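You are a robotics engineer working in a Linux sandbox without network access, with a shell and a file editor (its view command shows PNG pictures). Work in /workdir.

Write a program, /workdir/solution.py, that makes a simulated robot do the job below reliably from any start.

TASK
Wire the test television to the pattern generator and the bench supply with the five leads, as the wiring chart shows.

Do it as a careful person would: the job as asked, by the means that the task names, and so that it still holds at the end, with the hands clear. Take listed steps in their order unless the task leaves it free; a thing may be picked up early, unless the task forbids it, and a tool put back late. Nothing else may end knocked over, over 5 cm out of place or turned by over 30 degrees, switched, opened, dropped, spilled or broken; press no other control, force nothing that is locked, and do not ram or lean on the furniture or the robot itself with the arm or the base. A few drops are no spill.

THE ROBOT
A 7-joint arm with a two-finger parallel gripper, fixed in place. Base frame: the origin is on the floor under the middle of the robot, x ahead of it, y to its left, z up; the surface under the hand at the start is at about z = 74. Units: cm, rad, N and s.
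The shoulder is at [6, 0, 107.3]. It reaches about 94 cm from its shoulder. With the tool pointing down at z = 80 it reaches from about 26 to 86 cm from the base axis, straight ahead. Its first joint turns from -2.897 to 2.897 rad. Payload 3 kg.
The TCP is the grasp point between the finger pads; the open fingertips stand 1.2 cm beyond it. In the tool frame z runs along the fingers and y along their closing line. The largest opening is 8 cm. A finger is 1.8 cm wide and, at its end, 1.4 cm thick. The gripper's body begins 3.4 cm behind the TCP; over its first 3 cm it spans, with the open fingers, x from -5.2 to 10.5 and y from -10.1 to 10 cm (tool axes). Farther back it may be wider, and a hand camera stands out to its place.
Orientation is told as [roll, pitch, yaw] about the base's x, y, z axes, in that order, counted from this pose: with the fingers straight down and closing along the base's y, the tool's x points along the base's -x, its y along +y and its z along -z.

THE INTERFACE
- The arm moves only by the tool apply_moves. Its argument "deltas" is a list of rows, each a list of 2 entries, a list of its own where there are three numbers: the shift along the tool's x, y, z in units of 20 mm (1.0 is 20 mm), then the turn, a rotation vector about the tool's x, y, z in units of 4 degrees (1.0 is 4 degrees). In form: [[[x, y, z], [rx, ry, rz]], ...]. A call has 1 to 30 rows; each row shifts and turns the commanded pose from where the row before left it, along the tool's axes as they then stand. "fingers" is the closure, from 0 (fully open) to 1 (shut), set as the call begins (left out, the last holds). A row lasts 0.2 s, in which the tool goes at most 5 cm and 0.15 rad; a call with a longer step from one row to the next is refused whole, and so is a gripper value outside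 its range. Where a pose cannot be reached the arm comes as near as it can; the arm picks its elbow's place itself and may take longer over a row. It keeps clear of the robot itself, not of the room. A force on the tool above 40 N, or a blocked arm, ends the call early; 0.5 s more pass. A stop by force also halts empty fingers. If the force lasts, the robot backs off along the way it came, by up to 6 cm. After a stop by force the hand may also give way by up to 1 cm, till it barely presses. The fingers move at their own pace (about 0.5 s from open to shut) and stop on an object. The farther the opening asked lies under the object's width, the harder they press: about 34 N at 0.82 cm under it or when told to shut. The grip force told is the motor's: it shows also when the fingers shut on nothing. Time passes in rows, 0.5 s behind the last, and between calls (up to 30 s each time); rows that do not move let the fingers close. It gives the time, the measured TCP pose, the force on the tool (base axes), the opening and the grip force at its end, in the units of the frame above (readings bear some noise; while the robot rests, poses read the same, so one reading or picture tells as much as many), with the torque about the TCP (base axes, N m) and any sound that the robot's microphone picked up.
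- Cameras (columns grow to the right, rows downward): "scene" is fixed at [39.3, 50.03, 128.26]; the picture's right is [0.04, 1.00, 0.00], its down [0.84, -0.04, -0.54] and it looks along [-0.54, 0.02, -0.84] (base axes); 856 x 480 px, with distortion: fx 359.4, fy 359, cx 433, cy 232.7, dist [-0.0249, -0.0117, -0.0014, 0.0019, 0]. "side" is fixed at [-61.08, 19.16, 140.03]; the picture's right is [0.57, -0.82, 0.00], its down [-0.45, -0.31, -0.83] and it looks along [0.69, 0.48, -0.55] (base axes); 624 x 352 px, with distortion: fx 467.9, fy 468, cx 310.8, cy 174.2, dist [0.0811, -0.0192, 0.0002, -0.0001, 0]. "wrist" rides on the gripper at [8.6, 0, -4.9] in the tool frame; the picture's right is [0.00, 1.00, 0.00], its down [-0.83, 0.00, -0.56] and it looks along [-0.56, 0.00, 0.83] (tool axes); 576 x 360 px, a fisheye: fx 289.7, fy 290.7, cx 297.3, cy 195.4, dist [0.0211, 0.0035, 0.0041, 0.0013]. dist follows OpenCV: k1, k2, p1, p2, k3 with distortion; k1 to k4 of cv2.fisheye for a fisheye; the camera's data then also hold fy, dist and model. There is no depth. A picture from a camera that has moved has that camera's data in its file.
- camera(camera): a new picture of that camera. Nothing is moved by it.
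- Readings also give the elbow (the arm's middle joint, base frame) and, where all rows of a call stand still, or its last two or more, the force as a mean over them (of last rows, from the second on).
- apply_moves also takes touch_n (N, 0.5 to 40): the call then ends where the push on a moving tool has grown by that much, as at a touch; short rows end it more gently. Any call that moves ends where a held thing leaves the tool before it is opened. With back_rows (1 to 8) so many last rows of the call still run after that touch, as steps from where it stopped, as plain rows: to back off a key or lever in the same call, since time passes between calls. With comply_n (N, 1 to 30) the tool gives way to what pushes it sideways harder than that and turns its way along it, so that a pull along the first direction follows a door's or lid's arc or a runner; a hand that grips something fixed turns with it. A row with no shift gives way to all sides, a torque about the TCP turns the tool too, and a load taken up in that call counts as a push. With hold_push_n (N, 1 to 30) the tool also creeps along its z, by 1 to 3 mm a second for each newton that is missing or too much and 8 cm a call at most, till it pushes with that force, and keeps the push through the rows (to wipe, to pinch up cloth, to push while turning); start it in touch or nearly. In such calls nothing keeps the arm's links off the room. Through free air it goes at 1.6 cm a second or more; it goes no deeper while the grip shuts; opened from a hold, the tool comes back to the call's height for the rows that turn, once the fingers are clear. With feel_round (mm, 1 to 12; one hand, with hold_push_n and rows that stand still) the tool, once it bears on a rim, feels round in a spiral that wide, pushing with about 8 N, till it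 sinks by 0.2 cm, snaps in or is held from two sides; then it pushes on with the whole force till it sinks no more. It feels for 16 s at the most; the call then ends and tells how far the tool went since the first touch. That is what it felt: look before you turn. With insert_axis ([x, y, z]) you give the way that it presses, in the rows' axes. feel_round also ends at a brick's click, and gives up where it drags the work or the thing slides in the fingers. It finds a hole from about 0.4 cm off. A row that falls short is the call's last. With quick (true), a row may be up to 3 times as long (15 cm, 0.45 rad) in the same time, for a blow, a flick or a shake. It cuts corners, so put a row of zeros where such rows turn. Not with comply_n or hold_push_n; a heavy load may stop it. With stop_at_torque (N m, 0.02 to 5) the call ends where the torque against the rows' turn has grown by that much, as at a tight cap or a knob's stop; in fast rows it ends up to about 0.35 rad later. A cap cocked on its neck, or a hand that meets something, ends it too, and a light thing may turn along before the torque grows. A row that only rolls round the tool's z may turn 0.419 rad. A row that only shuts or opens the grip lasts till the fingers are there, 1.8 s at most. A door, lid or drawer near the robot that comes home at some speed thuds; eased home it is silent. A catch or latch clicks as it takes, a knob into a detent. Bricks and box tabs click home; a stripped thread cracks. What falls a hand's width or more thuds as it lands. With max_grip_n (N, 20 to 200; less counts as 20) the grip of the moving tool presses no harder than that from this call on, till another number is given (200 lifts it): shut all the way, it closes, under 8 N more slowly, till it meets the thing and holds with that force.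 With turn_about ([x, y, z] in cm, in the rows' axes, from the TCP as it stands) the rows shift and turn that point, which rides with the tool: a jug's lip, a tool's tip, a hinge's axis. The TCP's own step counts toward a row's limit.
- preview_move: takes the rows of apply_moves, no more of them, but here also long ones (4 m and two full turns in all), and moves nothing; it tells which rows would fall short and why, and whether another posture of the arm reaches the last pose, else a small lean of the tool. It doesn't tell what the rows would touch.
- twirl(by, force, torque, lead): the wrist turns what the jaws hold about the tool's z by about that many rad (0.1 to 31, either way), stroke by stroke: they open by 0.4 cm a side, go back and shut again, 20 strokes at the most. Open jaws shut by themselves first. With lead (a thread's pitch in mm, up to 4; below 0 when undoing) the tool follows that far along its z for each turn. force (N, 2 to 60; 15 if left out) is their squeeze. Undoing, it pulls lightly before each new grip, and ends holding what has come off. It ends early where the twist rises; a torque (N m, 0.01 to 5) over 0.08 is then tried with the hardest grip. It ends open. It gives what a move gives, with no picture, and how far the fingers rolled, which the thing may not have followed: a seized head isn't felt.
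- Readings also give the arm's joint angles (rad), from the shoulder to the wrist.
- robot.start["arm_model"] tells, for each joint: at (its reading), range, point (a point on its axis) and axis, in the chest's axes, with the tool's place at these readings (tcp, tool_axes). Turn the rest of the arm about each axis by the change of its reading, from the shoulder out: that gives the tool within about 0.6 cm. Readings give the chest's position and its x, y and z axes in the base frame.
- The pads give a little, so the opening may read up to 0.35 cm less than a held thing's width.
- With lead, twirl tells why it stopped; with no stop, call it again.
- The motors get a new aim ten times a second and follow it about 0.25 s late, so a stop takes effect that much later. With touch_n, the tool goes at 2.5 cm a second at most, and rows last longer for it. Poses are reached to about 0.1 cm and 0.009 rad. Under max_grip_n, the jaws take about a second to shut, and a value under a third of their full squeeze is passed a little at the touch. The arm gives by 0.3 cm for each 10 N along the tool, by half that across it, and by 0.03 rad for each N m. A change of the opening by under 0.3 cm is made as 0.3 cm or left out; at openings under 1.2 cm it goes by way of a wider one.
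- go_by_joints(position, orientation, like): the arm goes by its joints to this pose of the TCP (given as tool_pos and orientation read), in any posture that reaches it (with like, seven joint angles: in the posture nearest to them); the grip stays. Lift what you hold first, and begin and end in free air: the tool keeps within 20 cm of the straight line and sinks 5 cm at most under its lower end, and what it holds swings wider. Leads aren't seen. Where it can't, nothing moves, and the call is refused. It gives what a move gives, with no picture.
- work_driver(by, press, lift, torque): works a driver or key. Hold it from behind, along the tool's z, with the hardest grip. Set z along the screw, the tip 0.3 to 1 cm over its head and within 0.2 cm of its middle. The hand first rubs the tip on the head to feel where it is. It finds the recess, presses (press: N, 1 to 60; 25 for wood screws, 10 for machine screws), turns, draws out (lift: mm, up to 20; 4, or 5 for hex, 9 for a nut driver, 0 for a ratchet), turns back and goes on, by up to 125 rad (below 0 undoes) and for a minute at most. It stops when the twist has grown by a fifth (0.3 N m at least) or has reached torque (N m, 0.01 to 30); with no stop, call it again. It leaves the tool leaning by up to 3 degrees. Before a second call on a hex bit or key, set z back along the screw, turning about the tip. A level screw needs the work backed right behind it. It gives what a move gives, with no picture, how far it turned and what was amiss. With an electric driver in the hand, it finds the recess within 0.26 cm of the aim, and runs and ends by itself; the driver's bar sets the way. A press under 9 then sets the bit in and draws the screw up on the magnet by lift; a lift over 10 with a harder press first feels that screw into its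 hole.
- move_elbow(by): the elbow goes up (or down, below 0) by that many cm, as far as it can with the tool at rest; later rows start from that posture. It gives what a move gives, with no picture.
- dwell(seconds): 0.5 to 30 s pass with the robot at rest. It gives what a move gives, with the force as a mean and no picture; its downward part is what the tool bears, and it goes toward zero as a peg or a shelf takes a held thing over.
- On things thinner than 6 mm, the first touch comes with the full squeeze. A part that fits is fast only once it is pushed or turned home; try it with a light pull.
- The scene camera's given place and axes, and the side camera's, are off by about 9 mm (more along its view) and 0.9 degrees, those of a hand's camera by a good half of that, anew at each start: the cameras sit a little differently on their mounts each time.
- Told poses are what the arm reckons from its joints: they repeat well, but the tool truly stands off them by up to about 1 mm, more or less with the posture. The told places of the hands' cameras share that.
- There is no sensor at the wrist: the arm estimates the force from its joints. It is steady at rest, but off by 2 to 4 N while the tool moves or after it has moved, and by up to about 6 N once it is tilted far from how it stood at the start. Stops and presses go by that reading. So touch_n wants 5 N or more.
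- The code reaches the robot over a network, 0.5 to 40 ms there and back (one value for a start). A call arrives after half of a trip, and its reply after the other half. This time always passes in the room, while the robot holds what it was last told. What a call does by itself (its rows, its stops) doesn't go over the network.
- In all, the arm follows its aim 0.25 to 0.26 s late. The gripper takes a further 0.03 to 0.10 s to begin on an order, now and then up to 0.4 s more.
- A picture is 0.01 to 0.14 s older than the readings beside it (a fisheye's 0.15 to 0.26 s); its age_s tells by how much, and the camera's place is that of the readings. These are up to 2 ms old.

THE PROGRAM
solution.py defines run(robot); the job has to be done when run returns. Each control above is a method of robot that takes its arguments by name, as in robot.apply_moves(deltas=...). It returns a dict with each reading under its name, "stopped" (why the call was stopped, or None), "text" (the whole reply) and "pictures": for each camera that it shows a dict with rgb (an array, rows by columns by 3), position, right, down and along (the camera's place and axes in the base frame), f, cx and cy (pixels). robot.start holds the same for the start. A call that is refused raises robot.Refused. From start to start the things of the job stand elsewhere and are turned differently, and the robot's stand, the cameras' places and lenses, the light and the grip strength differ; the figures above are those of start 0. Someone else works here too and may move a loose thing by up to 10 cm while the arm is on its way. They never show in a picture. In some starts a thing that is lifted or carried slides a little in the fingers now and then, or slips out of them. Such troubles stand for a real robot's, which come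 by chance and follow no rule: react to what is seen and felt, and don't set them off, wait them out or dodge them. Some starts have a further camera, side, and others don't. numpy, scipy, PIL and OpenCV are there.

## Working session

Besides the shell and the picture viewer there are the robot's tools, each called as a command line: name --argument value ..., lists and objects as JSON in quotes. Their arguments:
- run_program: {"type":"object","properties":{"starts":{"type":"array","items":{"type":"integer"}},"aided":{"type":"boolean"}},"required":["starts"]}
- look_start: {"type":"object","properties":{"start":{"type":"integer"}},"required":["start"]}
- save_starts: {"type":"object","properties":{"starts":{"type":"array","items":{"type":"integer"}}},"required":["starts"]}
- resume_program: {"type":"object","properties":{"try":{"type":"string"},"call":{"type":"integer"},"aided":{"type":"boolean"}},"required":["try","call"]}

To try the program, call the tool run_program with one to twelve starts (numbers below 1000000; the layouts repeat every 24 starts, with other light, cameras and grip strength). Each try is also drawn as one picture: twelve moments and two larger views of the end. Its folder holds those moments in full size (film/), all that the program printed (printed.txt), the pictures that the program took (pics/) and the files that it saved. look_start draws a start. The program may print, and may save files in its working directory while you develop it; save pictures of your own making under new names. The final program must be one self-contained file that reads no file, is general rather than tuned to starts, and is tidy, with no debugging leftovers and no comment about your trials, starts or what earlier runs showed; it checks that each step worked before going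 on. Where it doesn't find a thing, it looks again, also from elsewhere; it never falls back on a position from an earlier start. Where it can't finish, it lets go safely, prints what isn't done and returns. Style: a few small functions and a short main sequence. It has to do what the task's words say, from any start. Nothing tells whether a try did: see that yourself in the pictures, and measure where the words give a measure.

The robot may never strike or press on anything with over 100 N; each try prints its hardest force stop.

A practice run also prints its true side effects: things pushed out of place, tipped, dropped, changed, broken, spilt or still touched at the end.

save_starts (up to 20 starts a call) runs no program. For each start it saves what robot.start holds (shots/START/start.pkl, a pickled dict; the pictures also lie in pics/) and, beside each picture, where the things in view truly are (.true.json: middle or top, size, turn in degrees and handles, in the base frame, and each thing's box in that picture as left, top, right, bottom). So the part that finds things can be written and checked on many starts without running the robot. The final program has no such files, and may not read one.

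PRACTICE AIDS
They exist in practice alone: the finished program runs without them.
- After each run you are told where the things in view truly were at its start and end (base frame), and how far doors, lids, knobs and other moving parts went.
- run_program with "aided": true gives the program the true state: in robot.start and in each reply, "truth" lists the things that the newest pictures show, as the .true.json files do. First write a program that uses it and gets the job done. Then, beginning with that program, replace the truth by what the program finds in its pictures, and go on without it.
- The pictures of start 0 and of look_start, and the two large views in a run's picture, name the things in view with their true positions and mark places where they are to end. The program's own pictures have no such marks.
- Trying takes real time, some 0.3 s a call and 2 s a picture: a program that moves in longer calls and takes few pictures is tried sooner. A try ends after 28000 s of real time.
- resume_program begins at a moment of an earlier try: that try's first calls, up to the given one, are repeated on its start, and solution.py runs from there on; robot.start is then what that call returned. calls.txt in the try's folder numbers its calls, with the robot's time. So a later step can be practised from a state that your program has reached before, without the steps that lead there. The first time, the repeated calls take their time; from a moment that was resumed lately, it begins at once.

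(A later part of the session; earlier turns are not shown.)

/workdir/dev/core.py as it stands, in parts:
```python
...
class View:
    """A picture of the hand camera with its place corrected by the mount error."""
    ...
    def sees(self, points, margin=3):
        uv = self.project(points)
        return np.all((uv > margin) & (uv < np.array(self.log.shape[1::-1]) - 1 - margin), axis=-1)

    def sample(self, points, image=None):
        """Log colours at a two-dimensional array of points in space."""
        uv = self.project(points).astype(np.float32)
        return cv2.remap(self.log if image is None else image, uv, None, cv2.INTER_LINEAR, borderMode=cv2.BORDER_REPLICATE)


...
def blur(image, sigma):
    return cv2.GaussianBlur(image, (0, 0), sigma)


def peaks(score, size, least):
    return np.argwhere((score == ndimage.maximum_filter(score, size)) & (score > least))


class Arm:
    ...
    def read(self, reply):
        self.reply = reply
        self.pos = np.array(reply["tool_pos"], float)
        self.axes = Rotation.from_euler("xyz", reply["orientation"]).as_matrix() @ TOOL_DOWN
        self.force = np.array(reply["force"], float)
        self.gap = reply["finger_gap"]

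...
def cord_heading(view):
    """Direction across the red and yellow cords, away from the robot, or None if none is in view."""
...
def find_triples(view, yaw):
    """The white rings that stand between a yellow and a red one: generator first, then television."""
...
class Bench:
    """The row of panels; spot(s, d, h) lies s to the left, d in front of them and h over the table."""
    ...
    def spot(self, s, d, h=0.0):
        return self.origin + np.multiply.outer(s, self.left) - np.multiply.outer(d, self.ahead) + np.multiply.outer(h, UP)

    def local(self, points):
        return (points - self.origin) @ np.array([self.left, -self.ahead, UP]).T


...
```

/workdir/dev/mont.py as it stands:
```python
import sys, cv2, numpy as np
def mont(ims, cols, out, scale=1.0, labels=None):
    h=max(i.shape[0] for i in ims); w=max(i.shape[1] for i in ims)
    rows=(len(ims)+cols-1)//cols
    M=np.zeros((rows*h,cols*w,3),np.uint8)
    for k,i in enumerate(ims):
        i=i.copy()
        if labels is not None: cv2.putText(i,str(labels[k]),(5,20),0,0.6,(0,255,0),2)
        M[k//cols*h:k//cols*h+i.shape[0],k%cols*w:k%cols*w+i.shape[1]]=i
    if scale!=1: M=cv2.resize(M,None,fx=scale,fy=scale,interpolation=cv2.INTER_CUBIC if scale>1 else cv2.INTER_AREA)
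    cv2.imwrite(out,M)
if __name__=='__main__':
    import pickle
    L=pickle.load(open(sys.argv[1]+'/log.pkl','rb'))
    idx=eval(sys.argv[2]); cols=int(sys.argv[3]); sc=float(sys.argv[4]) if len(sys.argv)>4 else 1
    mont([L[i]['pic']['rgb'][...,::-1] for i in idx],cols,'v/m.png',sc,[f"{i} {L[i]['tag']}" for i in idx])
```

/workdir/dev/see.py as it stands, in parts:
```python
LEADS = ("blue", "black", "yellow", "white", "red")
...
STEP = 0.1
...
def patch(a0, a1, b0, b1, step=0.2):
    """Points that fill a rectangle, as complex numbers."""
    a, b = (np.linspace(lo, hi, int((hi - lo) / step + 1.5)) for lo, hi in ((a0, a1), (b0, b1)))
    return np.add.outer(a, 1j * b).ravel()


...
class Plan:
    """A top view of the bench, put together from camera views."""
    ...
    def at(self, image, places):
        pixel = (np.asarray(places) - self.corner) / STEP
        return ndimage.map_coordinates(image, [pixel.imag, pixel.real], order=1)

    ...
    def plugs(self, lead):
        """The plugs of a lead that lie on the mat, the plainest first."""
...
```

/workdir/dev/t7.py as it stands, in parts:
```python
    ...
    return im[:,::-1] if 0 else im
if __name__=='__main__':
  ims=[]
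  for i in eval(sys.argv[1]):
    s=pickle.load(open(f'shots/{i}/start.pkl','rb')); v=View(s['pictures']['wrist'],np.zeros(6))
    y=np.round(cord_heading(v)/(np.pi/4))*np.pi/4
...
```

View /workdir/v/m.png

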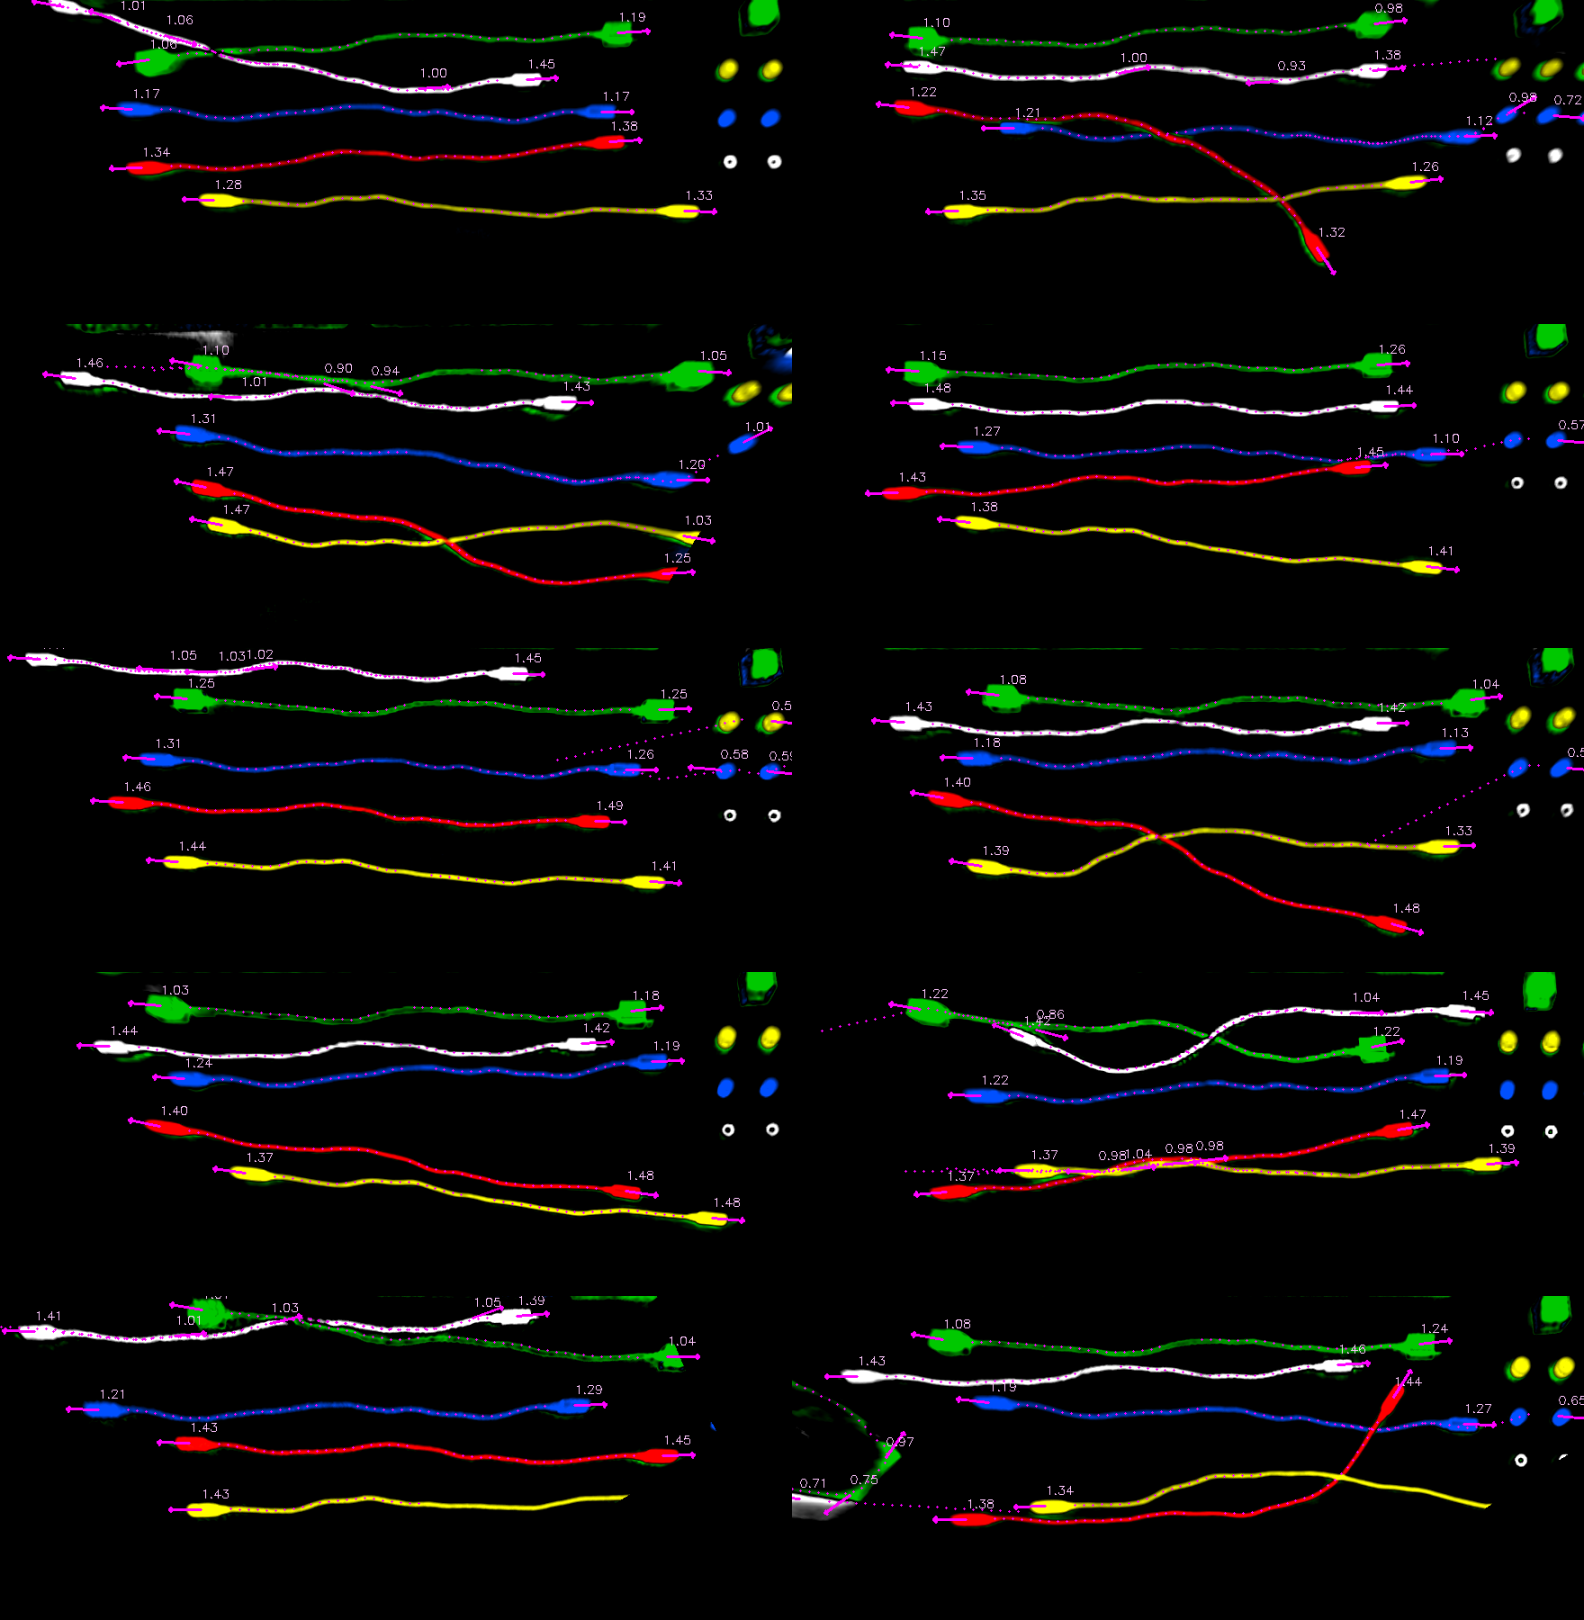

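```bash
cd /workdir && cat > dev/t8.py <<'EOF'
exec(open('dev/t7.py').read().split("if __name__")[0])
np.set_printoptions(precision=2,suppress=True,linewidth=200)
S={l:[] for l in LEADS}; C={l:[] for l in LEADS}; prof=[]; crops=[]
for i in range(24):
    s=pickle.load(open(f'shots/{i}/start.pkl','rb')); v=View(s['pictures']['wrist'],np.zeros(6))
    y=np.round(cord_heading(v)/(np.pi/4))*np.pi/4
    f=find_triples(v,y)
    if not f: continue
    b=Bench(dict(generator=f[0]),y)
    plan=Plan(b,[v],-48+0.5j,79+36j)
    log=v.sample(b.spot(plan.places.real,plan.places.imag,0.6))
    small = cv2.resize(log, None, fx=STEP / 0.4, fy=STEP / 0.4, interpolation=cv2.INTER_AREA)
    ground = cv2.medianBlur(np.uint8(np.clip(small * 45, 0, 255)), 19).astype(np.float32) / 45 + 0.011
    rel=log - cv2.resize(blur(ground, 1.5), log.shape[1::-1])
    for l in LEADS:
        for p in plan.plugs(l)[:2]:
            if p.score<1.03: continue
            S[l].append([plan.at(rel[...,k],p.place+p.way*patch(-1,1,-.3,.3)).mean() for k in range(3)])
            C[l].append([np.median(plan.at(rel[...,k],p.cord[:10])) for k in range(3)])
            if l=='black' and len(crops)<24:
                z=p.place+p.way*(np.arange(-4,4,0.05)[None]+1j*np.arange(-3,3,0.05)[:,None])
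                c=v.sample(b.spot(z.real,z.imag,.6),v.picture['rgb'])[...,::-1]; crops.append(np.uint8(np.clip(c*1.8,0,255)))
for l in LEADS:
    print(l,len(S[l]),'plug',np.percentile(S[l],[5,50,95],axis=0).ravel(),'cord',np.percentile(C[l],[5,50,95],axis=0).ravel())
mont(crops,8,'v/m.png',1)
EOF
python dev/t8.py
```

```text
blue 26 plug [-0.42 -0.18  0.17 -0.34 -0.1   0.26 -0.21 -0.02  0.31] cord [-0.41 -0.27  0.   -0.32 -0.18  0.06 -0.27 -0.13  0.1 ]
black 23 plug [-0.46 -0.71 -0.84 -0.37 -0.61 -0.75 -0.26 -0.5  -0.64] cord [-0.65 -0.71 -0.72 -0.49 -0.55 -0.56 -0.38 -0.41 -0.43]
yellow 22 plug [ 0.63  0.31 -0.91  0.85  0.45 -0.8   0.91  0.5  -0.53] cord [ 0.57  0.29 -0.51  0.66  0.33 -0.33  0.74  0.4  -0.26]
white 27 plug [0.82 0.58 0.42 0.92 0.69 0.49 1.03 0.76 0.56] cord [0.62 0.42 0.28 0.73 0.53 0.37 0.83 0.61 0.45]
red 25 plug [ 0.55 -0.72 -0.9   0.73 -0.63 -0.82  0.79 -0.45 -0.61] cord [ 0.35 -0.57 -0.64  0.45 -0.48 -0.53  0.55 -0.35 -0.41]
```

View /workdir/v/m.png

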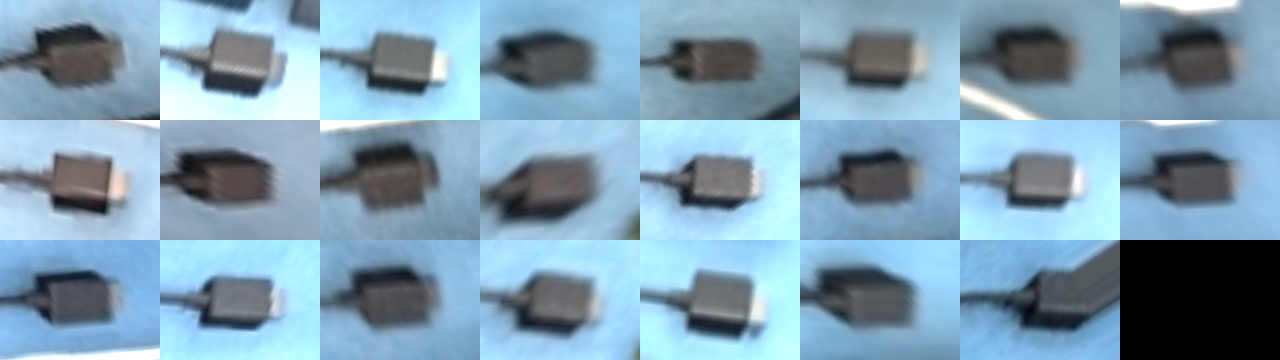

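```bash
cd /workdir && cat > dev/see.py <<'EOF'


LEADS = ("blue", "black", "yellow", "white", "red")
WIDTH = {"blue": 1.3, "black": 2.1, "yellow": 1.3, "white": 1.3, "red": 1.3}
PIN = {"blue": 1.0, "black": 0.9, "yellow": 1.4, "white": 1.4, "red": 1.4}
STEP = 0.1
Plug = namedtuple("Plug", "lead place way cord score")


def patch(a0, a1, b0, b1, step=0.2):
    """Points that fill a rectangle, as complex numbers."""
    a, b = (np.linspace(lo, hi, int((hi - lo) / step + 1.5)) for lo, hi in ((a0, a1), (b0, b1)))
    return np.add.outer(a, 1j * b).ravel()


def colour_maps(log):
    """For each lead, how much every pixel of a top view has its colour rather than the mat's (0 to 1)."""
    small = cv2.resize(log, None, fx=STEP / 0.4, fy=STEP / 0.4, interpolation=cv2.INTER_AREA)
    ground = cv2.medianBlur(np.uint8(np.clip(small * 45, 0, 255)), 19).astype(np.float32) / 45 + 0.011
    r, g, b = np.moveaxis(log - cv2.resize(blur(ground, 1.5), log.shape[1::-1]), -1, 0)
    yellow = np.minimum((g - b - 0.25) / 0.6, (r - b) / 1.0)
    red = (r - g - 0.4 - 0.5 * np.maximum(g - b, 0)) / 0.6
    dull = 1 - np.clip(blur(np.clip(np.maximum(red, yellow), 0, 1), 1) * 4, 0, 1)
    maps = {"yellow": yellow, "red": red,
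            "blue": np.minimum((b - g - 0.06) / 0.25, (b - r - 0.08) / 0.35),
            "white": np.minimum((np.exp(b) - 1.05) / 0.45, (np.exp(r) - 1.15) / 1.05) * dull,
            "black": np.minimum((-g - 0.15) / 0.4, (blur(r - b, 1.5) + 0.08) / 0.13) * dull}
    return {lead: np.clip(m, 0, 1) for lead, m in maps.items()}


def silhouette(lead, places, slant):
    """How a plug that points along +1 covers these places when seen with the given slant per cm of height."""
    up = np.linspace(-0.65, 0.65, 9)[:, None]
    z = places + slant * up
    radial = np.hypot(z.imag, up)
    body = np.maximum(abs(z.real) - 1.5, abs(z.imag) - WIDTH[lead] / 2 if lead == "black" else radial - 0.65)
    tail = np.maximum(z.real, radial - np.interp(z.real, [-2.6, -2.4, -1.5], [0.22, 0.36, 0.45]))
    return np.clip(0.5 - np.minimum(body, tail).min(0) / 0.3, 0, 1)


class Plan:
    """A top view of the bench, put together from camera views."""

    def __init__(self, bench, views, corner, size, height=0.6):
        self.corner = corner
        s, d = np.meshgrid(np.arange(0, size.real, STEP), np.arange(0, size.imag, STEP))
        self.places = corner + s + 1j * d
        points = bench.spot(self.places.real, self.places.imag, height)
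        self.colours = {lead: np.zeros(s.shape, np.float32) for lead in LEADS}
        self.slant = np.full(s.shape, 99j)
        for view in views:
            eye = bench.local(view.eye)
            slant = (complex(*eye[:2]) - self.places) / (eye[2] - height)
            better = view.sees(points) & (abs(slant) < abs(self.slant))
            self.slant[better] = slant[better]
            for lead, m in colour_maps(view.sample(points)).items():
                self.colours[lead][better] = m[better]

    def at(self, image, places):
        pixel = (np.asarray(places) - self.corner) / STEP
        return ndimage.map_coordinates(image, [pixel.imag, pixel.real], order=1)

    def trace(self, lead, place, way, length):
        """Follows a cord in steps of 1 cm; gives its points and how plain each is."""
        bends = np.linspace(-0.6, 0.6, 25)
        points, plain = [], []
        for _ in range(length):
            ways = way * np.exp(1j * bends)
            seen = self.at(self.colours[lead], place + np.outer(ways, np.linspace(0.4, 2.6, 12))).mean(1)
            best = np.argmax(seen - 0.25 * bends ** 2)
            way = ways[best]
            place += way
            points.append(place)
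            plain.append(seen[best])
        return np.array(points), np.array(plain)

    def fit(self, lead, place, way, slant):
        """The pose near the given one in which a plug's silhouette suits the colour best, and how well."""
        window = patch(-3.6, 2.7, -2.1, 2.1, 0.15)
        window = window[(window.real < 1.6) | (abs(window.imag) > 0.6)]
        model = silhouette(lead, window, slant / way)

        def pose(x):
            return place + way * complex(*x[:2]), way * np.exp(1j * x[2])

        def misfit(x):
            centre, axis = pose(x)
            return self.at(self.colours[lead], centre + axis * window) - x[3] * model

        fit = least_squares(misfit, [0, 0, 0, 0.9], diff_step=None, max_nfev=15, ftol=1e-3)
        seen = fit.fun + fit.x[3] * model
        return *pose(fit.x), np.corrcoef(seen + 1e-6 * model, model)[0, 1] * min(1, fit.x[3] / 0.6)

    def plugs(self, lead):
        """The plugs of a lead that lie on the mat, the plainest first."""
        found = []
        for peak in map(tuple, peaks(blur(self.colours[lead], 5), 15, 0.42)):
            ways = np.exp(1j * np.arange(24) * np.pi / 12)
            reach = self.at(self.colours[lead], self.places[peak] - np.outer(ways, patch(1.2, 3, -0.2, 0.2))).mean(1)
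            for way in ways[(reach >= np.roll(reach, 1)) & (reach > np.roll(reach, -1)) & (reach > 0.2)]:
                place, way, _ = self.fit(lead, self.places[peak], way, self.slant[peak])
                place, way, score = self.fit(lead, place, way, self.slant[peak])
                cord, plain = self.trace(lead, place - 2.3 * way, -way, 22)
                if score > 0.6 and np.median(plain[:7]) > 0.25:
                    found.append(Plug(lead, place, way, cord, score))
        plugs = []
        for plug in sorted(found, key=lambda p: -p.score):
            if all(abs(plug.place - other.place) > 2.5 for other in plugs):
                plugs.append(plug)
        return plugs
EOF
python dev/t7.py "range(24)"; python dev/t7.py "(5,7,12,8,21,2)" >/dev/null
```

```text
0 0.3 blu:0.99 bla:0.95 yel:0.99 whi:0.88 red:0.99
1 0.4 blu:0.99 blu:0.97 bla:0.93 bla:0.85 yel:0.99 yel:0.98 whi:0.88 whi:0.76 red:0.99 red:0.88
2 0.4 blu:0.99 blu:0.99 bla:0.94 bla:0.94 yel:0.99 whi:0.94 whi:0.92 red:0.99 red:0.99
3 no bench
4 0.3 blu:0.99 bla:0.95 yel:0.99 whi:0.97 whi:0.95 red:0.99
5 0.4 blu:0.99 blu:0.99 bla:0.95 bla:0.94 yel:0.99 yel:0.99 whi:0.96 whi:0.89 whi:0.65 red:0.99 red:0.99
6 no bench
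7 0.4 blu:0.98 blu:0.94 bla:0.93 bla:0.88 yel:0.99 yel:0.98 whi:0.91 whi:0.91 red:0.98 red:0.98
8 0.5 blu:0.99 blu:0.98 bla:0.95 bla:0.94 yel:0.99 yel:0.99 yel:0.69 yel:0.63 yel:0.62 whi:0.91 whi:0.89 red:0.99 red:0.99
9 no bench
10 no bench
11 no bench
12 0.6 blu:0.99 blu:0.98 blu:0.82 bla:0.95 bla:0.93 yel:0.99 yel:0.61 whi:0.92 whi:0.92 red:0.99 red:0.85
13 0.3 blu:0.99 blu:0.99 bla:0.96 bla:0.91 yel:0.99 whi:0.92 red:0.99
14 no bench
15 0.3 blu:0.99 blu:0.99 bla:0.96 bla:0.95 yel:0.99 yel:0.99 whi:0.95 whi:0.92 red:0.99 red:0.99
16 0.3 blu:0.99 blu:0.99 bla:0.94 bla:0.91 yel:0.99 yel:0.99 whi:0.98 whi:0.94 red:0.99 red:0.99
17 no bench
18 0.3 blu:0.99 blu:0.99 bla:0.94 bla:0.93 yel:0.99 yel:0.99 whi:0.95 whi:0.94 red:0.99 red:0.99
19 no bench
20 0.4 blu:0.99 blu:0.98 bla:0.91 bla:0.88 yel:0.99 yel:0.99 whi:0.92 whi:0.90 red:0.99 red:0.98
21 0.3 blu:0.99 blu:0.99 bla:0.96 bla:0.74 yel:0.99 whi:0.96 whi:0.95 red:0.99 red:0.99
22 no bench
23 no bench
```

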